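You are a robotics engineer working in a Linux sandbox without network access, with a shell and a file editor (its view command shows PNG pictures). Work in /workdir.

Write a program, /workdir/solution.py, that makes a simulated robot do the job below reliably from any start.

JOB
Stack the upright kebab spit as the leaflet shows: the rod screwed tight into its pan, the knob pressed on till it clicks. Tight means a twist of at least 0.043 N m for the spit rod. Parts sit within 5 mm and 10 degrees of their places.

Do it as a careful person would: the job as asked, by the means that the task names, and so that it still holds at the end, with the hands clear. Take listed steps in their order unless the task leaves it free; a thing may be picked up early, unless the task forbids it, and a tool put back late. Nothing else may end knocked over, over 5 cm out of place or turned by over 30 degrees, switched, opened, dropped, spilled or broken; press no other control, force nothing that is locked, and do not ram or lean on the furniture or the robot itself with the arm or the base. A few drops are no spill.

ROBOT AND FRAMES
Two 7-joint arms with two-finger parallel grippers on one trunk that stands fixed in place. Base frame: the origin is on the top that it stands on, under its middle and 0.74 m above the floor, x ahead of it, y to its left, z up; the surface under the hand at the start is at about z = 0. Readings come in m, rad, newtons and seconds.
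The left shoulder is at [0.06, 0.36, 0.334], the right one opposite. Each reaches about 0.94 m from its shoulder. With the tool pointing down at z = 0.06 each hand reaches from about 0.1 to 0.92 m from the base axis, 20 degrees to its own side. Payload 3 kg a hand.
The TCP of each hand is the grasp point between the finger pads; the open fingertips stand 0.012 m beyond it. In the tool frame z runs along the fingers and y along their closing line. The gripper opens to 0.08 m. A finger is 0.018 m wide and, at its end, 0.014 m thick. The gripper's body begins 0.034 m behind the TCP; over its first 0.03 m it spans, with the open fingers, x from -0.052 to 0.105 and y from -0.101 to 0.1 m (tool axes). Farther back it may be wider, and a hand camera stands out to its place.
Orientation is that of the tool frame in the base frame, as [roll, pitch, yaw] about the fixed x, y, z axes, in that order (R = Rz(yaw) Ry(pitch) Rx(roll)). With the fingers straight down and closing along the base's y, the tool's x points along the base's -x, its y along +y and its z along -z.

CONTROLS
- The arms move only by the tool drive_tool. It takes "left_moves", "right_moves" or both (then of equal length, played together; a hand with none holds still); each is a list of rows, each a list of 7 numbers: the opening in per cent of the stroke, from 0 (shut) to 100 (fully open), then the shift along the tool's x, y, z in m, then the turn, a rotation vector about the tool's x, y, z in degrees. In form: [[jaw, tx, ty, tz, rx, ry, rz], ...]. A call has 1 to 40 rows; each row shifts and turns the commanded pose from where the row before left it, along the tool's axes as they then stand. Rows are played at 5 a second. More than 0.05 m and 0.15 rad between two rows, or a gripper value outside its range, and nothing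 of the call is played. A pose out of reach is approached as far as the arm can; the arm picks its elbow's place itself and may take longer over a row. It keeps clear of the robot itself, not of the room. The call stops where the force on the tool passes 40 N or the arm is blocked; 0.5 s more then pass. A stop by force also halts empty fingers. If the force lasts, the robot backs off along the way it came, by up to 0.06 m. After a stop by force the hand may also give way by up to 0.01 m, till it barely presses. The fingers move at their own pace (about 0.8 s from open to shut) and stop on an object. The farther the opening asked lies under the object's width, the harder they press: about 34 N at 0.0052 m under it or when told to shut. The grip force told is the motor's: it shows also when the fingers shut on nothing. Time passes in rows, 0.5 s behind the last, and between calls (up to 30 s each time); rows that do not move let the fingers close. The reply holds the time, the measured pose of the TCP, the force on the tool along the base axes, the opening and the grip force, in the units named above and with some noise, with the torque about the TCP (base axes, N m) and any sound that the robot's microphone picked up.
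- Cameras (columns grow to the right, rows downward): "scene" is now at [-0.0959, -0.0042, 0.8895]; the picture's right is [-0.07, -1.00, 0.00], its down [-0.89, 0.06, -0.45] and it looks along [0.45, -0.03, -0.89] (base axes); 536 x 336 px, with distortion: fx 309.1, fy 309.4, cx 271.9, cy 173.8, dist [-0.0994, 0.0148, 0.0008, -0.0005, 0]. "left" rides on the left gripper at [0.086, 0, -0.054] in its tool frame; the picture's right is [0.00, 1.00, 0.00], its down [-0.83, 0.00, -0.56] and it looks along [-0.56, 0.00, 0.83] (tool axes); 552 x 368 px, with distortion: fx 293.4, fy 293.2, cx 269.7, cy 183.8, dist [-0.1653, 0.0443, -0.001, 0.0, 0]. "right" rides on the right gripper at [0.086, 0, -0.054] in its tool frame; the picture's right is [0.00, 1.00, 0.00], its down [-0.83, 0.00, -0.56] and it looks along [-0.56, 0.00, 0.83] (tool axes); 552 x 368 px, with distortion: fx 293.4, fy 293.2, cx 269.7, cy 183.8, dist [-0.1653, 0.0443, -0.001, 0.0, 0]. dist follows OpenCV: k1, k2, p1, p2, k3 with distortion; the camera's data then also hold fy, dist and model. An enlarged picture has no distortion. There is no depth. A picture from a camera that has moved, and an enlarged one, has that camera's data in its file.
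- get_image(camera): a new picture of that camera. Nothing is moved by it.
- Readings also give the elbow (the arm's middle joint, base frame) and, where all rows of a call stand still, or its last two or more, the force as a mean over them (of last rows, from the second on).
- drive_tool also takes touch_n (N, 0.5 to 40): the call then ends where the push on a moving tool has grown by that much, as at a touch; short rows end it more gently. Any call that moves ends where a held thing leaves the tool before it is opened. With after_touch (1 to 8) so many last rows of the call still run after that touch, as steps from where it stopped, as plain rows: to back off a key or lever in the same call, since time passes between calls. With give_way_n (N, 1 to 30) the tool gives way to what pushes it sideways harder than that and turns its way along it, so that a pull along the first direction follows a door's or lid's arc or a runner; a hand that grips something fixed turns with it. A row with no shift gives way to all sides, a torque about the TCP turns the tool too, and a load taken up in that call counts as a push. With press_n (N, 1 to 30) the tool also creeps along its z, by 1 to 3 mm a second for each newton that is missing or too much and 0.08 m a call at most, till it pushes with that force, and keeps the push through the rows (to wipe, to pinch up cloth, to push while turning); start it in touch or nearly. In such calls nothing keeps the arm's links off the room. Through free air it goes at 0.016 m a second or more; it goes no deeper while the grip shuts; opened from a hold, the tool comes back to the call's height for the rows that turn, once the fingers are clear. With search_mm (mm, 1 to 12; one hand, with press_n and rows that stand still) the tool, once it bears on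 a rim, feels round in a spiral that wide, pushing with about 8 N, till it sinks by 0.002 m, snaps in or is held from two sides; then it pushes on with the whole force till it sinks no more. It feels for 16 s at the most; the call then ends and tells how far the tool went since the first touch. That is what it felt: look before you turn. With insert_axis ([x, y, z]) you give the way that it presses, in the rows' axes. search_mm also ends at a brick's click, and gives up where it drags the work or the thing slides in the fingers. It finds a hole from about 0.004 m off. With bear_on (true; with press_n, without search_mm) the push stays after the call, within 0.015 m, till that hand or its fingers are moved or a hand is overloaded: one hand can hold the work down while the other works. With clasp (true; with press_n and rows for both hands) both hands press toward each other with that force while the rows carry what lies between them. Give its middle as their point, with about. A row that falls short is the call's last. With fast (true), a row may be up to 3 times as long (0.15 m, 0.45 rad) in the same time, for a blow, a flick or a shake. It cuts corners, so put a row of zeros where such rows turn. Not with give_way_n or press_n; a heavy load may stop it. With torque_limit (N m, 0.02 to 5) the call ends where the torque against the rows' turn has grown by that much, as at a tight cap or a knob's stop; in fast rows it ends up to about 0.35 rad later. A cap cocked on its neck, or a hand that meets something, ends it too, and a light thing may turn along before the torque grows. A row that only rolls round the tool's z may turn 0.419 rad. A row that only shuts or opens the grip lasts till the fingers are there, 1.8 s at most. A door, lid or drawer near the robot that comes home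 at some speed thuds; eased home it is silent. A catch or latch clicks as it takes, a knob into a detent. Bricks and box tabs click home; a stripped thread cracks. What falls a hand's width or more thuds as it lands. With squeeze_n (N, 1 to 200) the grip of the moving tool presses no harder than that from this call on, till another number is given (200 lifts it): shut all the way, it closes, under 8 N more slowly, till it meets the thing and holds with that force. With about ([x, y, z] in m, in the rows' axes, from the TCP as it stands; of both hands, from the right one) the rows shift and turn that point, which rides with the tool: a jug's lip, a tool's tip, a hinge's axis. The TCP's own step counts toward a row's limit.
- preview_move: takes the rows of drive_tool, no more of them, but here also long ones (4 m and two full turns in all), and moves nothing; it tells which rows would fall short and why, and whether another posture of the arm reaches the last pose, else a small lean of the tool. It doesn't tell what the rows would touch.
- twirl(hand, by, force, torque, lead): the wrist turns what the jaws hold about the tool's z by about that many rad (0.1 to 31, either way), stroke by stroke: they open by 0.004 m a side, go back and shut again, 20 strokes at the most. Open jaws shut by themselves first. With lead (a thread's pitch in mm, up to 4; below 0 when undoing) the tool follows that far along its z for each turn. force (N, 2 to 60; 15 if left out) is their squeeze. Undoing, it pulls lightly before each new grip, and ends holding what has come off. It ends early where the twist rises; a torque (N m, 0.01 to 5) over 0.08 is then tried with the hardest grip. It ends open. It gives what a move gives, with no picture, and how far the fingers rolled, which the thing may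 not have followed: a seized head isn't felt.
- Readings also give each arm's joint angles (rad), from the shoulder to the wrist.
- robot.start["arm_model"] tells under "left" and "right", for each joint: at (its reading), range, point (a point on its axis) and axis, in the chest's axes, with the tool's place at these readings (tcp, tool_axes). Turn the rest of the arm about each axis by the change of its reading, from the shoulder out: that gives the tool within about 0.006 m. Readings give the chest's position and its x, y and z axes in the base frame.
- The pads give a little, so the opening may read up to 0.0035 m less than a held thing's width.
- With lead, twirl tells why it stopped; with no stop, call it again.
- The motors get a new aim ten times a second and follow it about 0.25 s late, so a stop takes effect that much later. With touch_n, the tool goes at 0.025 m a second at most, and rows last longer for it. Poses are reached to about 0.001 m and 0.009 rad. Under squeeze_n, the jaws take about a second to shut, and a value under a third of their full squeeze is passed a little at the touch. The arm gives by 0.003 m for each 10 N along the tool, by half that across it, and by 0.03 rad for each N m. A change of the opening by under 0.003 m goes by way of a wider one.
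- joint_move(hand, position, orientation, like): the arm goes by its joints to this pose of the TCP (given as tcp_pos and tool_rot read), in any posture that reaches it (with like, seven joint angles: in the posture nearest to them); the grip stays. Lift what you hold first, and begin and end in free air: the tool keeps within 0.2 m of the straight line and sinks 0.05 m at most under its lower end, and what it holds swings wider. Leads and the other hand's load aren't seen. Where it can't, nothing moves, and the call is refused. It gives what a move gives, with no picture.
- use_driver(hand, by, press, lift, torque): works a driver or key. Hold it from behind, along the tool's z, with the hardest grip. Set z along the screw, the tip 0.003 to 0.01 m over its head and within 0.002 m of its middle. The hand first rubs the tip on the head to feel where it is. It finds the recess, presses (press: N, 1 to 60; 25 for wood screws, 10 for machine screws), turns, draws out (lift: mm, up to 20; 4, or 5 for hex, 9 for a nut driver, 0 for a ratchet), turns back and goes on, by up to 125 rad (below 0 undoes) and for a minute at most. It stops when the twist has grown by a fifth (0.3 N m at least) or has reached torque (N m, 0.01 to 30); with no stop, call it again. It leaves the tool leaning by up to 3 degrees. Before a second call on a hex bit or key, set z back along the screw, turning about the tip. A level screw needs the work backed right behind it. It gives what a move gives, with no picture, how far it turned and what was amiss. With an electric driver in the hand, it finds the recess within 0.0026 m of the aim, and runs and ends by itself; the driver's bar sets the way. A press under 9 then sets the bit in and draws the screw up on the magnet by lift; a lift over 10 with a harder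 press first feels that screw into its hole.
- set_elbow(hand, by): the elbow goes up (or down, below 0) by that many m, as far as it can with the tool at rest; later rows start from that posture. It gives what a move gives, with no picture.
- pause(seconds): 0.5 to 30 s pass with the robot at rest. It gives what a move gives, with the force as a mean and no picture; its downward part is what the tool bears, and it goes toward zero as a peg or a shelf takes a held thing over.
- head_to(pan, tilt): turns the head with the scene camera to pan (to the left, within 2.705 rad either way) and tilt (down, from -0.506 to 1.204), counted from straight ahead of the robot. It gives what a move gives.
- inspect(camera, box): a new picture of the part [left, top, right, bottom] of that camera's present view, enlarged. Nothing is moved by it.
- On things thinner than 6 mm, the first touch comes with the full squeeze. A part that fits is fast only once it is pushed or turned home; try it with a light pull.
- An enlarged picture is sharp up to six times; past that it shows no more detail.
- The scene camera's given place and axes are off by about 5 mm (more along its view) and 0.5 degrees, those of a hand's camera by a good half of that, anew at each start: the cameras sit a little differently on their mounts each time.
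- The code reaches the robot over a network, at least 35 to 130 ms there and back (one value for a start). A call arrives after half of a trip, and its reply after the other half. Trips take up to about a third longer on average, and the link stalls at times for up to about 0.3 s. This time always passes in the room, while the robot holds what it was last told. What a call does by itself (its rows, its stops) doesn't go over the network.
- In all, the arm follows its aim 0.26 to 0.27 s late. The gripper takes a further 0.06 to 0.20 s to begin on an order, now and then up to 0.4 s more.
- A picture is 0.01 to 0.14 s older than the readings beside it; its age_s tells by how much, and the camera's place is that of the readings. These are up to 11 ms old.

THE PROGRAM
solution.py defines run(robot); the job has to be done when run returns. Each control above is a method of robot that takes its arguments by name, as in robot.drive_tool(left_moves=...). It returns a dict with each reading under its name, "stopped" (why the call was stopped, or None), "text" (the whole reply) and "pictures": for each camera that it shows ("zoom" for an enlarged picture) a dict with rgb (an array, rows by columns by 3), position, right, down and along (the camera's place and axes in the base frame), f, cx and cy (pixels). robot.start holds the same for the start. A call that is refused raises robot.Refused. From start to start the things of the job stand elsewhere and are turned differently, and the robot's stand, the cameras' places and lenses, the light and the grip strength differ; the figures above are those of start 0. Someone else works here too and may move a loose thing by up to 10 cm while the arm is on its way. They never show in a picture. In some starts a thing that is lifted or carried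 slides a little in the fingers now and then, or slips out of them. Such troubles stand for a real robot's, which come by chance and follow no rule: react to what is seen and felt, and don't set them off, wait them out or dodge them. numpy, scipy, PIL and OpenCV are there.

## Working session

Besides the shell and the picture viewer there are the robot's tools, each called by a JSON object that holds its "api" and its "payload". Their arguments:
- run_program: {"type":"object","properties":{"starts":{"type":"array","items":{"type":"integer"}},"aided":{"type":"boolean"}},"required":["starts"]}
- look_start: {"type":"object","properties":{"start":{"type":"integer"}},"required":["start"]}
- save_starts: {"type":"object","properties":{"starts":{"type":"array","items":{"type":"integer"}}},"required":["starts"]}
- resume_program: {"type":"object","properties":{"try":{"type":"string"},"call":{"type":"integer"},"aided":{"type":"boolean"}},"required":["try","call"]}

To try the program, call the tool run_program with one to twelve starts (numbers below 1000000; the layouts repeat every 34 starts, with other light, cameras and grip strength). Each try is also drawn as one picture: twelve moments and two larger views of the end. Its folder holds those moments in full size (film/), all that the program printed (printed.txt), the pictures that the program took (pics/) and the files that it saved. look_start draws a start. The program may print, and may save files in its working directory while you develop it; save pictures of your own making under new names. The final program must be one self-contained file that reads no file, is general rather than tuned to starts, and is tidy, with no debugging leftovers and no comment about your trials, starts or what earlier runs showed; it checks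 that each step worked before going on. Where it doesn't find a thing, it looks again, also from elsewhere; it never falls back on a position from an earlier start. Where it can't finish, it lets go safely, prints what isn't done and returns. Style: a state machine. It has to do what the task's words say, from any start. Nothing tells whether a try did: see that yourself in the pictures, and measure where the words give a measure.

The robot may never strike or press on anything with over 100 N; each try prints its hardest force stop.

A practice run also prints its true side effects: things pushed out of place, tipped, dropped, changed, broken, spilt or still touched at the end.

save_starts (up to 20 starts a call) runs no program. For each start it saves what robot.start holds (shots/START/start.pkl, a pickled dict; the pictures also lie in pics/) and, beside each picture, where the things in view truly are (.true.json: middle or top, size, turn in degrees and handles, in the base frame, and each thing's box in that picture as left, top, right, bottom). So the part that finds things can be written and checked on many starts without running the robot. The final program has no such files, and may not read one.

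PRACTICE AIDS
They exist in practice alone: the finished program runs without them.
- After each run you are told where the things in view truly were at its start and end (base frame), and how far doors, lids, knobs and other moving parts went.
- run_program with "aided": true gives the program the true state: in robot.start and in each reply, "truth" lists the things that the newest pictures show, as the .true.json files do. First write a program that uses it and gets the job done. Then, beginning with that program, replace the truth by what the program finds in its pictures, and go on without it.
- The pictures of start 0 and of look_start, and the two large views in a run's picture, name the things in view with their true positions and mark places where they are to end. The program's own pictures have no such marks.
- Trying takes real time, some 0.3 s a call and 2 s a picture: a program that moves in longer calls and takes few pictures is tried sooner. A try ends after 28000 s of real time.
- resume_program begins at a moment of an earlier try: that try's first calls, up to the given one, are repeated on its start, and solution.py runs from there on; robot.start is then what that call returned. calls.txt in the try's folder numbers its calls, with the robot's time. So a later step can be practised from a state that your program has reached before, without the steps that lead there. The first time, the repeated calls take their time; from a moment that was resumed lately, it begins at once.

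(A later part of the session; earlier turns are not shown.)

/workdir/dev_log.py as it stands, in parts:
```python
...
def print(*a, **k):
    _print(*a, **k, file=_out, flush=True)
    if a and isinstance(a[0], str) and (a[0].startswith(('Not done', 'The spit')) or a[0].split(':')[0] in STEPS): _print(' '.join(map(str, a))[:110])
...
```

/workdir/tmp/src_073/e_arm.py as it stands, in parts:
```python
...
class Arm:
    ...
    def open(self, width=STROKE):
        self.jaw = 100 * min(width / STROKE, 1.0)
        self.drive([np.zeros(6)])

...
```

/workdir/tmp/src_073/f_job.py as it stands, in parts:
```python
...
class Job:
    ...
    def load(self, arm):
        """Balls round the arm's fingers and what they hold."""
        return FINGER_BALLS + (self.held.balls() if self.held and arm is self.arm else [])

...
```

{"api": "run_program", "payload": {"starts": [2040,2041,2042,2043,2044,2045,2046,2047,2048,2049,2050,2051]}}

```text
start 2040: the program ran to its end; ended at 664 s after 340 calls; force stops 0; side effects: none; picture: runs/073_start2040/film.png
truly, at the start (base frame, m): spit drip pan middle [0.264, -0.046, 0.01], turned 101.0 degrees; onion slice middle [0.494, -0.321, 0.007], turned -35.0 degrees; kefta patty middle [0.222, 0.302, 0.009], turned 115.0 degrees; tomato slice middle [0.236, -0.327, 0.014], turned -103.0 degrees; kefta patty middle [0.455, 0.171, 0.017], turned -129.0 degrees; zucchini slice middle [0.365, -0.398, 0.007], turned 1.0 degrees; kefta patty middle [0.428, 0.024, 0.009], turned 38.0 degrees; lemon slice middle [0.367, -0.321, 0.014], turned -180.0 degrees; spit rod middle [0.411, 0.33, 0.075], turned -111.0 degrees; spit knob middle [0.423, -0.142, 0.015], turned -31.0 degrees; leaflet middle [0.619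, -0.04, 0.133], turned -90.0 degrees; rod holder middle [0.411, 0.33, 0.02], turned -111.0 degrees; meat board middle [0.35, 0.169, 0.004], turned -102.0 degrees
truly, at the end (base frame, m): spit drip pan middle [0.264, -0.045, 0.01], turned 101.0 degrees; onion slice middle [0.264, -0.045, 0.027], turned 6.0 degrees; kefta patty middle [0.263, -0.045, 0.073], turned -135.0 degrees; tomato slice middle [0.263, -0.044, 0.058], turned -54.0 degrees; kefta patty middle [0.263, -0.045, 0.043], turned -138.0 degrees; zucchini slice middle [0.265, -0.045, 0.088], turned 121.0 degrees; kefta patty middle [0.263, -0.045, 0.104], turned 48.0 degrees; lemon slice middle [0.265, -0.044, 0.119], turned 141.0 degrees; spit knob middle [0.264, -0.045, 0.145], turned -51.0 degrees; window sash middle [0.217, 0.653, 0.775], turned to 0.0 degrees (shut 0.0, open 80.0); second left window handle middle [0.779, -0.464, 0.637], turned to 0.0 degrees (shut 0.0, open 90.0); second left window sash middle [0.853, -0.211, 0.775], turned to 0.0 degrees (shut 0.0, open 80.0)
truly, parts that move: window sash turns from 0 (shut) to 80 (open) degrees: 0 at the start, 0 to 0 on the way, 0 at the end; second left window sash turns from 0 (shut) to 80 (open) degrees: 0 at the start, 0 to 0 on the way, 0 at the end; second left window handle turns from 0 (shut) to 90 (open) degrees: 0 at the start, 0 to 0 on the way, 0 at the end
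The spit is stacked.

start 2041: the program ran to its end; ended at 688 s after 347 calls; force stops 0; side effects: none; picture: runs/073_start2041/film.png
truly, at the start (base frame, m): spit drip pan middle [0.339, -0.057, 0.01], turned -3.0 degrees; onion slice middle [0.564, -0.319, 0.007], turned 138.0 degrees; kefta patty middle [0.485, 0.245, 0.015], turned -14.0 degrees; tomato slice middle [0.177, -0.061, 0.006], turned 176.0 degrees; kefta patty middle [0.258, 0.136, 0.017], turned 178.0 degrees; zucchini slice middle [0.376, -0.277, 0.015], turned -94.0 degrees; kefta patty middle [0.12, 0.13, 0.009], turned 23.0 degrees; lemon slice middle [0.477, -0.198, 0.006], turned 92.0 degrees; spit rod middle [0.43, 0.334, 0.075], turned -80.0 degrees; spit knob middle [0.476, 0.019, 0.015], turned 57.0 degrees; leaflet middle [0.619, -0.04, 0.133], turned -90.0 degrees; rod holder middle [0.43, 0.334, 0.02], turned -80.0 degrees; meat board middle [0.37, 0.18, 0.004], turned -90.0 degrees; vegetable board middle [0.372, -0.299, 0.004], turned -72.0 degrees
truly, at the end (base frame, m): spit drip pan middle [0.338, -0.057, 0.01], turned -3.0 degrees; onion slice middle [0.338, -0.056, 0.027], turned 152.0 degrees; kefta patty middle [0.337, -0.056, 0.104], turned -41.0 degrees; tomato slice middle [0.338, -0.056, 0.058], turned 156.0 degrees; kefta patty middle [0.338, -0.056, 0.043], turned 154.0 degrees; zucchini slice middle [0.337, -0.057, 0.088], turned -89.0 degrees; kefta patty middle [0.339, -0.056, 0.073], turned -37.0 degrees; lemon slice middle [0.339, -0.057, 0.119], turned 126.0 degrees; spit rod middle [0.338, -0.057, 0.078], turned -139.0 degrees; spit knob middle [0.338, -0.057, 0.145], turned -42.0 degrees; window sash middle [0.217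, 0.653, 0.775], turned to 0.0 degrees (shut 0.0, open 80.0); second left window handle middle [0.779, -0.465, 0.637], turned to 0.0 degrees (shut 0.0, open 90.0); second left window sash middle [0.853, -0.211, 0.775], turned to 0.0 degrees (shut 0.0, open 80.0)
truly, parts that move: window sash turns from 0 (shut) to 80 (open) degrees: 0 at the start, 0 to 0 on the way, 0 at the end; second left window sash turns from 0 (shut) to 80 (open) degrees: 0 at the start, 0 to 0 on the way, 0 at the end; second left window handle turns from 0 (shut) to 90 (open) degrees: 0 at the start, 0 to 0 on the way, 0 at the end
knob: the fingers did not close on it
The spit is stacked.

start 2042: the program ran to its end; ended at 648 s after 322 calls; force stops 0; side effects: none; picture: runs/073_start2042/film.png
truly, at the start (base frame, m): spit drip pan middle [0.356, 0.097, 0.01], turned -95.0 degrees; onion slice middle [0.311, -0.208, 0.015], turned 134.0 degrees; kefta patty middle [0.227, 0.277, 0.015], turned 55.0 degrees; tomato slice middle [0.17, -0.049, 0.006], turned -125.0 degrees; kefta patty middle [0.286, 0.407, 0.009], turned 48.0 degrees; zucchini slice middle [0.099, -0.137, 0.007], turned 117.0 degrees; kefta patty middle [0.149, 0.091, 0.009], turned -1.0 degrees; lemon slice middle [0.5, -0.232, 0.006], turned 57.0 degrees; spit rod middle [0.434, 0.406, 0.075], turned -76.0 degrees; spit knob middle [0.485, 0.12, 0.015], turned 65.0 degrees; leaflet middle [0.619, 0.06, 0.133], turned -90.0 degrees; rod holder middle [0.434, 0.406, 0.02], turned -76.0 degrees; vegetable board middle [0.339, -0.162, 0.004], turned -91.0 degrees; meat board middle [0.37, 0.28, 0.004], turned -90.0 degrees
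truly, at the end (base frame, m): spit drip pan middle [0.356, 0.097, 0.01], turned -96.0 degrees; onion slice middle [0.357, 0.098, 0.027], turned 155.0 degrees; kefta patty middle [0.356, 0.098, 0.043], turned 41.0 degrees; tomato slice middle [0.356, 0.098, 0.058], turned -145.0 degrees; kefta patty middle [0.356, 0.099, 0.073], turned -12.0 degrees; zucchini slice middle [0.356, 0.099, 0.088], turned 157.0 degrees; kefta patty middle [0.357, 0.098, 0.104], turned -51.0 degrees; lemon slice middle [0.356, 0.097, 0.119], turned 106.0 degrees; spit rod middle [0.356, 0.097, 0.078], turned -114.0 degrees; spit knob middle [0.356, 0.097, 0.145], turned 85.0 degrees; second left window handle middle [0.779, -0.365, 0.637], turned to 0.0 degrees (shut 0.0, open 90.0)
truly, parts that move: second left window sash turns from 0 (shut) to 80 (open) degrees: 0 at the start, 0 to 0 on the way, 0 at the end; second left window handle turns from 0 (shut) to 90 (open) degrees: 0 at the start, 0 to 0 on the way, 0 at the end
The spit is stacked.

start 2043: the program ran to its end; ended at 637 s after 316 calls; force stops 0; side effects: none; picture: runs/073_start2043/film.png
truly, at the start (base frame, m): spit drip pan middle [0.248, 0.053, 0.01], turned 170.0 degrees; onion slice middle [0.326, -0.103, 0.013], turned 12.0 degrees; kefta patty middle [0.439, 0.239, 0.017], turned 174.0 degrees; tomato slice middle [0.231, -0.13, 0.012], turned 41.0 degrees; kefta patty middle [0.623, 0.281, 0.009], turned -73.0 degrees; zucchini slice middle [0.267, -0.35, 0.007], turned -105.0 degrees; kefta patty middle [0.432, -0.038, 0.009], turned -113.0 degrees; lemon slice middle [0.437, 0.068, 0.006], turned 32.0 degrees; spit rod middle [0.289, 0.388, 0.075], turned -94.0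 degrees; spit knob middle [0.207, -0.242, 0.015], turned 71.0 degrees; leaflet middle [0.623, -0.01, 0.133], turned -89.0 degrees; rod holder middle [0.289, 0.388, 0.02], turned -94.0 degrees; meat board middle [0.37, 0.23, 0.004], turned -90.0 degrees
truly, at the end (base frame, m): spit drip pan middle [0.248, 0.053, 0.01], turned 170.0 degrees; onion slice middle [0.249, 0.053, 0.027], turned 42.0 degrees; kefta patty middle [0.249, 0.052, 0.073], turned 134.0 degrees; tomato slice middle [0.249, 0.052, 0.058], turned 42.0 degrees; kefta patty middle [0.249, 0.052, 0.043], turned 109.0 degrees; zucchini slice middle [0.248, 0.053, 0.088], turned -95.0 degrees; kefta patty middle [0.248, 0.052, 0.104], turned -123.0 degrees; lemon slice middle [0.249, 0.053, 0.119], turned 1.0 degrees; spit knob middle [0.248, 0.053, 0.145], turned 100.0 degrees; second left window handle middle [0.779, -0.415, 0.637], turned to 0.0 degrees (shut 0.0, open 90.0); window sash middle [0.217, 0.703, 0.775], turned to 0.0 degrees (shut 0.0, open 80.0)
truly, parts that move: window sash turns from 0 (shut) to 80 (open) degrees: 0 at the start, 0 to 0 on the way, 0 at the end; second left window sash turns from 0 (shut) to 80 (open) degrees: 0 at the start, 0 to 0 on the way, 0 at the end; second left window handle turns from 0 (shut) to 90 (open) degrees: 0 at the start, 0 to 0 on the way, 0 at the end
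The spit is stacked.

start 2044: the program ran to its end; ended at 640 s after 322 calls; force stops 0; side effects: none; picture: runs/073_start2044/film.png
truly, at the start (base frame, m): spit drip pan middle [0.347, 0.041, 0.01], turned 82.0 degrees; onion slice middle [0.417, -0.295, 0.015], turned -141.0 degrees; kefta patty middle [0.189, -0.045, 0.009], turned -98.0 degrees; tomato slice middle [0.265, -0.135, 0.014], turned -35.0 degrees; kefta patty middle [0.182, 0.108, 0.009], turned 133.0 degrees; zucchini slice middle [0.128, -0.193, 0.007], turned -39.0 degrees; kefta patty middle [0.528, 0.362, 0.009], turned -127.0 degrees; lemon slice middle [0.315, -0.352, 0.006], turned 149.0 degrees; spit rod middle [0.282, 0.36, 0.075], turned -65.0 degrees; spit knob middle [0.479, -0.004, 0.015], turned -132.0 degrees; leaflet middle [0.619, 0.01, 0.133], turned -90.0 degrees; rod holder middle [0.282, 0.36, 0.02], turned -65.0 degrees; meat board middle [0.37, 0.23, 0.004], turned -90.0 degrees; vegetable board middle [0.328, -0.213, 0.004], turned -87.0 degrees
truly, at the end (base frame, m): spit drip pan middle [0.346, 0.041, 0.01], turned 82.0 degrees; onion slice middle [0.346, 0.041, 0.027], turned -62.0 degrees; kefta patty middle [0.347, 0.041, 0.043], turned -118.0 degrees; tomato slice middle [0.347, 0.041, 0.058], turned -35.0 degrees; kefta patty middle [0.346, 0.042, 0.073], turned 85.0 degrees; zucchini slice middle [0.345, 0.04, 0.088], turned -78.0 degrees; kefta patty middle [0.345, 0.041, 0.104], turned 176.0 degrees; lemon slice middle [0.346, 0.04, 0.119], turned 179.0 degrees; spit knob middle [0.346, 0.041, 0.145], turned -115.0 degrees; second left window handle middle [0.779, -0.415, 0.637], turned to 0.0 degrees (shut 0.0,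 open 90.0); window sash middle [0.217, 0.703, 0.775], turned to 0.0 degrees (shut 0.0, open 80.0)
truly, parts that move: window sash turns from 0 (shut) to 80 (open) degrees: 0 at the start, 0 to 0 on the way, 0 at the end; second left window sash turns from 0 (shut) to 80 (open) degrees: 0 at the start, 0 to 0 on the way, 0 at the end; second left window handle turns from 0 (shut) to 90 (open) degrees: 0 at the start, 0 to 0 on the way, 0 at the end
The spit is stacked.

start 2045: the program ran to its end; ended at 796 s after 401 calls; force stops 0; side effects: none; picture: runs/073_start2045/film.png
truly, at the start (base frame, m): spit drip pan middle [0.297, -0.011, 0.01], turned -88.0 degrees; onion slice middle [0.034, -0.218, 0.007], turned -9.0 degrees; kefta patty middle [0.142, 0.062, 0.009], turned 149.0 degrees; tomato slice middle [0.12, -0.184, 0.006], turned -46.0 degrees; kefta patty middle [0.203, 0.199, 0.017], turned 63.0 degrees; zucchini slice middle [0.309, -0.292, 0.015], turned 109.0 degrees; kefta patty middle [0.497, 0.341, 0.009], turned -82.0 degrees; lemon slice middle [0.42, 0.128, 0.006], turned 99.0 degrees; spit rod middle [0.302, 0.355, 0.075], turned -120.0 degrees; spit knob middle [0.435, 0.035, 0.015], turned -164.0 degrees; leaflet middle [0.572, 0.035, 0.133], turned -91.0 degrees; rod holder middle [0.302, 0.355, 0.02], turned -120.0 degrees; meat board middle [0.32, 0.23, 0.004], turned -90.0 degrees; vegetable board middle [0.256, -0.247, 0.004], turned -92.0 degrees
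truly, at the end (base frame, m): spit drip pan middle [0.299, -0.01, 0.01], turned -88.0 degrees; onion slice middle [0.3, -0.01, 0.027], turned -125.0 degrees; kefta patty middle [0.298, -0.01, 0.104], turned 99.0 degrees; tomato slice middle [0.298, -0.009, 0.058], turned -68.0 degrees; kefta patty middle [0.298, -0.009, 0.073], turned 47.0 degrees; zucchini slice middle [0.298, -0.009, 0.088], turned 106.0 degrees; kefta patty middle [0.299, -0.008, 0.043], turned -122.0 degrees; lemon slice middle [0.299, -0.01, 0.119], turned 111.0 degrees; spit rod middle [0.299, -0.01, 0.078], turned 85.0 degrees; spit knob middle [0.299, -0.01, 0.145], turned -146.0 degrees; second left window handle middle [0.729, -0.414, 0.637], turned to 0.0 degrees (shut 0.0, open 90.0); second left window sash middle [0.803, -0.161, 0.775], turned to 0.0 degrees (shut 0.0, open 80.0)
truly, parts that move: second left window sash turns from 0 (shut) to 80 (open) degrees: 0 at the start, 0 to 0 on the way, 0 at the end; second left window handle turns from 0 (shut) to 90 (open) degrees: 0 at the start, 0 to 0 on the way, 0 at the end
tomato: stopped (left hand): the held thing left the tool; the commanded pose is now the measured one
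tomato: it is not on the spit
The spit is stacked.

start 2046: the program ran to its end; ended at 646 s after 319 calls; force stops 0; side effects: none; picture: runs/073_start2046/film.png
truly, at the start (base frame, m): spit drip pan middle [0.228, 0.03, 0.01], turned 179.0 degrees; onion slice middle [0.388, -0.285, 0.015], turned -42.0 degrees; kefta patty middle [0.437, 0.421, 0.009], turned 77.0 degrees; tomato slice middle [0.49, -0.236, 0.01], turned 1.0 degrees; kefta patty middle [0.229, 0.191, 0.009], turned 47.0 degrees; zucchini slice middle [0.144, -0.167, 0.007], turned 152.0 degrees; kefta patty middle [0.227, 0.33, 0.017], turned 72.0 degrees; lemon slice middle [0.457, -0.112, 0.014], turned -94.0 degrees; spit rod middle [0.314, 0.43, 0.075], turned -120.0 degrees; spit knob middle [0.353, 0.038, 0.015], turned -48.0 degrees; leaflet middle [0.619, 0.06, 0.133], turned -90.0 degrees; rod holder middle [0.314, 0.43, 0.02], turned -120.0 degrees; meat board middle [0.303, 0.262, 0.004], turned -107.0 degrees; vegetable board middle [0.376, -0.196, 0.004], turned -95.0 degrees
truly, at the end (base frame, m): spit drip pan middle [0.229, 0.03, 0.01], turned 179.0 degrees; onion slice middle [0.229, 0.031, 0.027], turned -41.0 degrees; kefta patty middle [0.228, 0.029, 0.043], turned 6.0 degrees; tomato slice middle [0.228, 0.031, 0.058], turned 7.0 degrees; kefta patty middle [0.228, 0.03, 0.073], turned 57.0 degrees; zucchini slice middle [0.229, 0.029, 0.088], turned 172.0 degrees; kefta patty middle [0.228, 0.029, 0.104], turned 151.0 degrees; lemon slice middle [0.229, 0.03, 0.119], turned -63.0 degrees; spit rod middle [0.229, 0.03, 0.078], turned -147.0 degrees; spit knob middle [0.229, 0.03, 0.145], turned -58.0 degrees; second left window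 handle middle [0.779, -0.364, 0.637], turned to 0.0 degrees (shut 0.0, open 90.0)
truly, parts that move: second left window handle turns from 0 (shut) to 90 (open) degrees: 0 at the start, 0 to 0 on the way, 0 at the end
The spit is stacked.

start 2047: the program ran to its end; ended at 672 s after 314 calls; force stops 0; side effects: none; picture: runs/073_start2047/film.png
truly, at the start (base frame, m): spit drip pan middle [0.287, -0.045, 0.01], turned 160.0 degrees; onion slice middle [0.427, -0.359, 0.015], turned -103.0 degrees; kefta patty middle [0.415, 0.328, 0.009], turned 110.0 degrees; tomato slice middle [0.257, -0.235, 0.014], turned 177.0 degrees; kefta patty middle [0.463, -0.089, 0.009], turned -111.0 degrees; zucchini slice middle [0.196, -0.337, 0.007], turned -69.0 degrees; kefta patty middle [0.201, 0.12, 0.009], turned -13.0 degrees; lemon slice middle [0.303, -0.356, 0.014], turned 87.0 degrees; spit rod middle [0.314, 0.339, 0.075], turned -99.0 degrees; spit knob middle [0.462, 0.093, 0.015], turned -77.0 degrees; leaflet middle [0.622, -0.068, 0.133], turned -91.0 degrees; rod holder middle [0.314, 0.339, 0.02], turned -99.0 degrees; meat board middle [0.37, 0.18, 0.004], turned -90.0 degrees
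truly, at the end (base frame, m): spit drip pan middle [0.289, -0.046, 0.01], turned 160.0 degrees; onion slice middle [0.288, -0.046, 0.027], turned -34.0 degrees; kefta patty middle [0.288, -0.047, 0.073], turned 40.0 degrees; tomato slice middle [0.289, -0.046, 0.058], turned -153.0 degrees; kefta patty middle [0.29, -0.047, 0.043], turned -101.0 degrees; zucchini slice middle [0.288, -0.047, 0.088], turned -110.0 degrees; kefta patty middle [0.288, -0.047, 0.104], turned -33.0 degrees; lemon slice middle [0.289, -0.046, 0.119], turned 137.0 degrees; spit knob middle [0.289, -0.046, 0.145], turned -68.0 degrees; window sash middle [0.217, 0.653, 0.775], turned to 0.0 degrees (shut 0.0, open 80.0); second left window handle middle [0.779, -0.465, 0.637], turned to 0.0 degrees (shut 0.0, open 90.0); second left window sash middle [0.853, -0.211, 0.775], turned to 0.0 degrees (shut 0.0, open 80.0)
truly, parts that move: window sash turns from 0 (shut) to 80 (open) degrees: 0 at the start, 0 to 0 on the way, 0 at the end; second left window sash turns from 0 (shut) to 80 (open) degrees: 0 at the start, 0 to 0 on the way, 0 at the end; second left window handle turns from 0 (shut) to 90 (open) degrees: 0 at the start, 0 to 0 on the way, 0 at the end
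The spit is stacked.

start 2048: the program ran to its end; ended at 640 s after 328 calls; force stops 0; side effects: none; picture: runs/073_start2048/film.png
truly, at the start (base frame, m): spit drip pan middle [0.275, -0.016, 0.01], turned 127.0 degrees; onion slice middle [0.171, -0.189, 0.007], turned -73.0 degrees; kefta patty middle [0.195, 0.214, 0.009], turned -175.0 degrees; tomato slice middle [0.298, -0.325, 0.014], turned 93.0 degrees; kefta patty middle [0.284, 0.442, 0.009], turned -96.0 degrees; zucchini slice middle [0.512, -0.381, 0.007], turned 90.0 degrees; kefta patty middle [0.536, 0.306, 0.009], turned 130.0 degrees; lemon slice middle [0.461, 0.014, 0.006], turned -167.0 degrees; spit rod middle [0.278, 0.285, 0.075], turned -82.0 degrees; spit knob middle [0.483, -0.111, 0.015], turned 151.0 degrees; leaflet middle [0.624, -0.003, 0.133], turned -90.0 degrees; rod holder middle [0.278, 0.285, 0.02], turned -82.0 degrees; meat board middle [0.37, 0.18, 0.004], turned -90.0 degrees
truly, at the end (base frame, m): spit drip pan middle [0.275, -0.016, 0.01], turned 127.0 degrees; onion slice middle [0.275, -0.017, 0.027], turned -63.0 degrees; kefta patty middle [0.274, -0.015, 0.104], turned 175.0 degrees; tomato slice middle [0.274, -0.016, 0.058], turned 103.0 degrees; kefta patty middle [0.276, -0.016, 0.043], turned -56.0 degrees; zucchini slice middle [0.274, -0.016, 0.088], turned 150.0 degrees; kefta patty middle [0.274, -0.017, 0.073], turned 59.0 degrees; lemon slice middle [0.275, -0.015, 0.119], turned -138.0 degrees; spit rod middle [0.275, -0.016, 0.078], turned -75.0 degrees; spit knob middle [0.275, -0.016, 0.145], turned 141.0 degrees; window sash middle [0.217, 0.653, 0.775], turned to 0.0 degrees (shut 0.0, open 80.0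); second left window handle middle [0.779, -0.464, 0.637], turned to 0.0 degrees (shut 0.0, open 90.0); second left window sash middle [0.853, -0.211, 0.775], turned to 0.0 degrees (shut 0.0, open 80.0)
truly, parts that move: window sash turns from 0 (shut) to 80 (open) degrees: 0 at the start, 0 to 0 on the way, 0 at the end; second left window sash turns from 0 (shut) to 80 (open) degrees: 0 at the start, 0 to 0 on the way, 0 at the end; second left window handle turns from 0 (shut) to 90 (open) degrees: 0 at the start, 0 to 0 on the way, 0 at the end
The spit is stacked.

start 2049: the program ran to its end; ended at 750 s after 355 calls; force stops 0; side effects: none; picture: runs/073_start2049/film.png
truly, at the start (base frame, m): spit drip pan middle [0.329, 0.177, 0.01], turned -88.0 degrees; onion slice middle [0.175, 0.004, 0.007], turned 60.0 degrees; kefta patty middle [0.311, 0.322, 0.017], turned 66.0 degrees; tomato slice middle [0.455, -0.031, 0.014], turned -136.0 degrees; zucchini slice middle [0.349, 0.025, 0.014], turned 143.0 degrees; kefta patty middle [0.591, 0.451, 0.009], turned 63.0 degrees; lemon slice middle [0.164, -0.106, 0.006], turned 162.0 degrees; spit rod middle [0.345, 0.519, 0.075], turned -99.0 degrees; spit knob middle [0.481, 0.193, 0.015], turned -13.0 degrees; leaflet middle [0.625, 0.16, 0.133], turned -91.0 degrees; rod holder middle [0.345, 0.519, 0.02], turned -99.0 degrees; meat board middle [0.37, 0.38, 0.004], turned -90.0 degrees; vegetable board middle [0.366, -0.071, 0.004], turned -87.0 degrees
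truly, at the end (base frame, m): spit drip pan middle [0.329, 0.176, 0.01], turned -88.0 degrees; onion slice middle [0.33, 0.177, 0.027], turned 56.0 degrees; kefta patty middle [0.33, 0.176, 0.043], turned 81.0 degrees; tomato slice middle [0.329, 0.176, 0.058], turned -106.0 degrees; kefta patty middle [0.329, 0.176, 0.104], turned 116.0 degrees; zucchini slice middle [0.33, 0.176, 0.088], turned 142.0 degrees; kefta patty middle [0.329, 0.176, 0.073], turned -76.0 degrees; lemon slice middle [0.33, 0.177, 0.119], turned -148.0 degrees; spit rod middle [0.329, 0.176, 0.078], turned -148.0 degrees; spit knob middle [0.329, 0.176, 0.145], turned -32.0 degrees; second left window handle middle [0.779, -0.264, 0.637], turned to 0.0 degrees (shut 0.0, open 90.0)
truly, parts that move: second left window sash turns from 0 (shut) to 80 (open) degrees: 0 at the start, 0 to 0 on the way, 0 at the end; second left window handle turns from 0 (shut) to 90 (open) degrees: 0 at the start, 0 to 0 on the way, 0 at the end
The spit is stacked.

start 2050: the program ran to its end; ended at 642 s after 318 calls; force stops 0; side effects: none; picture: runs/073_start2050/film.png
truly, at the start (base frame, m): spit drip pan middle [0.324, -0.021, 0.01], turned 174.0 degrees; onion slice middle [0.135, -0.194, 0.007], turned 35.0 degrees; kefta patty middle [0.176, 0.161, 0.009], turned -113.0 degrees; tomato slice middle [0.321, -0.26, 0.014], turned 16.0 degrees; kefta patty middle [0.376, 0.136, 0.017], turned -87.0 degrees; zucchini slice middle [0.265, -0.408, 0.007], turned -78.0 degrees; kefta patty middle [0.421, 0.292, 0.009], turned 101.0 degrees; lemon slice middle [0.166, 0.065, 0.006], turned -8.0 degrees; spit rod middle [0.243, 0.322, 0.075], turned -115.0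 degrees; spit knob middle [0.462, 0.085, 0.015], turned 141.0 degrees; leaflet middle [0.619, -0.04, 0.133], turned -90.0 degrees; rod holder middle [0.243, 0.322, 0.02], turned -115.0 degrees; meat board middle [0.37, 0.18, 0.004], turned -90.0 degrees; vegetable board middle [0.357, -0.246, 0.004], turned -86.0 degrees
truly, at the end (base frame, m): spit drip pan middle [0.322, -0.021, 0.01], turned 174.0 degrees; onion slice middle [0.323, -0.02, 0.027], turned 49.0 degrees; kefta patty middle [0.322, -0.02, 0.043], turned -116.0 degrees; tomato slice middle [0.322, -0.02, 0.058], turned 64.0 degrees; kefta patty middle [0.322, -0.019, 0.073], turned -86.0 degrees; zucchini slice middle [0.323, -0.02, 0.088], turned -78.0 degrees; kefta patty middle [0.323, -0.021, 0.104], turned 50.0 degrees; lemon slice middle [0.323, -0.019, 0.119], turned -8.0 degrees; spit rod middle [0.322, -0.021, 0.078], turned -178.0 degrees; spit knob middle [0.322, -0.021, 0.145], turned 101.0 degrees; window sash middle [0.217, 0.653, 0.775], turned to 0.0 degrees (shut 0.0, open 80.0); second left window handle middle [0.779, -0.465, 0.637], turned to 0.0 degrees (shut 0.0, open 90.0); second left window sash middle [0.853, -0.211, 0.775], turned to 0.0 degrees (shut 0.0, open 80.0)
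truly, parts that move: window sash turns from 0 (shut) to 80 (open) degrees: 0 at the start, 0 to 0 on the way, 0 at the end; second left window sash turns from 0 (shut) to 80 (open) degrees: 0 at the start, 0 to 0 on the way, 0 at the end; second left window handle turns from 0 (shut) to 90 (open) degrees: 0 at the start, 0 to 0 on the way, 0 at the end
The spit is stacked.

start 2051: the program ran to its end; ended at 622 s after 310 calls; force stops 0; side effects: none; picture: runs/073_start2051/film.png
truly, at the start (base frame, m): spit drip pan middle [0.394, 0.109, 0.01], turned 88.0 degrees; onion slice middle [0.222, -0.011, 0.007], turned -81.0 degrees; kefta patty middle [0.295, 0.413, 0.009], turned 57.0 degrees; tomato slice middle [0.114, -0.175, 0.006], turned 176.0 degrees; kefta patty middle [0.199, 0.104, 0.009], turned 147.0 degrees; zucchini slice middle [0.372, -0.186, 0.015], turned -120.0 degrees; kefta patty middle [0.497, 0.409, 0.009], turned 92.0 degrees; lemon slice middle [0.492, -0.248, 0.014], turned -4.0 degrees; spit rod middle [0.413, 0.409, 0.075], turned -74.0 degrees; spit knob middle [0.358, -0.021, 0.015], turned 59.0 degrees; leaflet middle [0.624, 0.043, 0.133], turned -90.0 degrees; rod holder middle [0.413, 0.409, 0.02], turned -74.0 degrees; meat board middle [0.37, 0.28, 0.004], turned -90.0 degrees; vegetable board middle [0.4, -0.177, 0.004], turned -92.0 degrees
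truly, at the end (base frame, m): spit drip pan middle [0.394, 0.109, 0.01], turned 88.0 degrees; onion slice middle [0.394, 0.108, 0.027], turned -41.0 degrees; kefta patty middle [0.393, 0.11, 0.043], turned -104.0 degrees; tomato slice middle [0.393, 0.11, 0.058], turned -134.0 degrees; kefta patty middle [0.393, 0.109, 0.104], turned 137.0 degrees; zucchini slice middle [0.394, 0.109, 0.088], turned -90.0 degrees; kefta patty middle [0.393, 0.109, 0.073], turned 52.0 degrees; lemon slice middle [0.395, 0.109, 0.119], turned 46.0 degrees; spit rod middle [0.394, 0.109, 0.078], turned -164.0 degrees; spit knob middle [0.394, 0.109, 0.145], turned 81.0 degrees; second left window handle middle [0.779, -0.365, 0.637], turned to 0.0 degrees (shut 0.0, open 90.0)
truly, parts that move: second left window sash turns from 0 (shut) to 80 (open) degrees: 0 at the start, 0 to 0 on the way, 0 at the end; second left window handle turns from 0 (shut) to 90 (open) degrees: 0 at the start, 0 to 0 on the way, 0 at the end
The spit is stacked.
```

```bash
cd /workdir; grep -n "squeeze" runs/073_start2041/calls.txt | tail -4 | cut -c1-200; tail -62 runs/073_start2041/calls.txt | cut -c1-170 | head -40; ls runs/073_start2041/pics/*.png | tail -22 | xargs -n1 basename | tr '\n' ' '; ls runs/064_start2023/pics/*.png | tail -22 | xargs -n1 basename | tr '\n' ' '
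```

```text
286 592.2 s inspect
287 594.4 s joint_move
288 596.3 s joint_move
289 598.1 s drive_tool
290 598.2 s inspect
291 601.7 s drive_tool
292 604.1 s drive_tool
293 605.3 s drive_tool
294 606.6 s drive_tool
295 608.6 s drive_tool
296 611.0 s joint_move
297 612.7 s joint_move
298 613.8 s head_to
299 613.9 s get_image
300 614.0 s inspect
301 614.1 s inspect
302 614.2 s inspect
303 614.3 s inspect
304 614.4 s inspect
305 614.6 s inspect
306 619.5 s joint_move
307 621.7 s joint_move
308 624.1 s joint_move
309 624.2 s inspect
310 627.6 s joint_move
311 627.7 s inspect
312 629.3 s joint_move
313 630.3 s drive_tool
314 630.4 s inspect
315 633.9 s drive_tool
316 636.3 s drive_tool
317 638.0 s drive_tool
318 640.2 s drive_tool
319 643.0 s joint_move
320 644.3 s joint_move
321 644.4 s inspect
322 644.5 s inspect
323 647.7 s drive_tool
324 650.3 s drive_tool
325 651.9 s drive_tool
312_zoom.png 313_zoom.png 316_zoom.png 320_zoom.png 324_zoom.png 333_scene.png 334_zoom.png 335_zoom.png 336_zoom.png 337_zoom.png 338_zoom.png 339_zoom.png 343_zoom.png 345_zoom.png 348_zoom.png 355_zoom.png 356_zoom.png 367_zoom.png 368_zoom.png 371_zoom.png 378_zoom.png 379_zoom.png 302_zoom.png 308_zoom.png 312_zoom.png 313_zoom.png 316_zoom.png 318_zoom.png 321_zoom.png 331_scene.png 332_zoom.png 333_zoom.png 334_zoom.png 335_zoom.png 338_zoom.png 341_zoom.png 347_zoom.png 355_zoom.png 356_zoom.png 364_zoom.png 365_zoom.png 369_zoom.png 376_zoom.png 377_zoom.png 
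```

```bash
cd /workdir && cat mont.py; python3 - <<'EOF'
import cv2,json,numpy as np
rows=[]
for run,ns in (('073_start2041',(316,320,324,343,348)),('064_start2023',(316,318,321,338,347))):
    ims=[]
    for n in ns:
        f=f'/workdir/runs/{run}/pics/{n}_zoom'; p=json.load(open(f+'.json')); im=cv2.imread(f+'.png'); h,w=im.shape[:2]
        d=np.array(p['along'])+np.array(p['right'])*(w/2-p['cx'])/p['f']+np.array(p['down'])*(h/2-p['cy'])/p['f']
        x=np.array(p['position'])+d*(.015-p['position'][2])/d[2]
        print(run,n,'aim',x.round(3),'cam',p['position'],'along',p['along'])
        ims.append(cv2.resize(im,(300,200)))
    rows.append(np.hstack(ims))
cv2.imwrite('/workdir/tmp/knobmiss.png',np.vstack(rows))
EOF
```

```text
import sys,cv2,numpy as np
def mont(files,cols,out,scale=1.0,labels=None):
    ims=[cv2.imread(f) if isinstance(f,str) else f for f in files]
    ims=[cv2.resize(i,None,fx=scale,fy=scale,interpolation=cv2.INTER_CUBIC if scale>1 else cv2.INTER_AREA) if scale!=1 else i.copy() for i in ims]
    h=max(i.shape[0] for i in ims);w=max(i.shape[1] for i in ims)
    rows=(len(ims)+cols-1)//cols
    M=np.zeros((rows*h,cols*w,3),np.uint8)
    for k,i in enumerate(ims):
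        if labels: cv2.putText(i,str(labels[k]),(4,16),0,0.55,(0,255,255),2)
        M[k//cols*h:k//cols*h+i.shape[0],k%cols*w:k%cols*w+i.shape[1]]=i
    cv2.imwrite(out,M)
if __name__=='__main__':
    fs=sys.argv[4:]
    mont(fs,int(sys.argv[2]),sys.argv[1],float(sys.argv[3]),[f.split('/')[-1][:-4] for f in fs])
073_start2041 316 aim [0.483 0.028 0.015] cam [0.3844, 0.0448, 0.1635] along [0.5539, -0.0948, -0.8271]
073_start2041 320 aim [0.478 0.021 0.015] cam [0.4425, -0.0753, 0.1641] along [0.1924, 0.5286, -0.8268]
073_start2041 324 aim [0.476 0.019 0.015] cam [0.391, 0.0203, 0.1446] along [0.5593, 0.0039, -0.829]
073_start2041 343 aim [0.435 0.106 0.015] cam [0.5114, 0.0408, 0.1636] along [-0.4331, 0.364, -0.8245]
073_start2041 348 aim [0.428 0.096 0.015] cam [0.4711, 0.1708, 0.1434] along [-0.2813, -0.487, -0.8269]
064_start2023 316 aim [ 0.13  -0.135  0.015] cam [0.2258, -0.1015, 0.1634] along [-0.5315, -0.1893, -0.8257]
064_start2023 318 aim [ 0.131 -0.134  0.015] cam [0.0972, -0.0389, 0.1637] along [0.1937, -0.528, -0.8269]
064_start2023 321 aim [ 0.136 -0.129  0.015] cam [0.152, -0.0456, 0.1441] along [-0.0979, -0.5513, -0.8285]
064_start2023 338 aim [ 0.212 -0.141  0.015] cam [0.1348, -0.074, 0.164] along [0.4284, -0.3636, -0.8272]
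064_start2023 347 aim [ 0.211 -0.143  0.015] cam [0.1368, -0.1853, 0.1442] along [0.4872, 0.2833, -0.8261]
```

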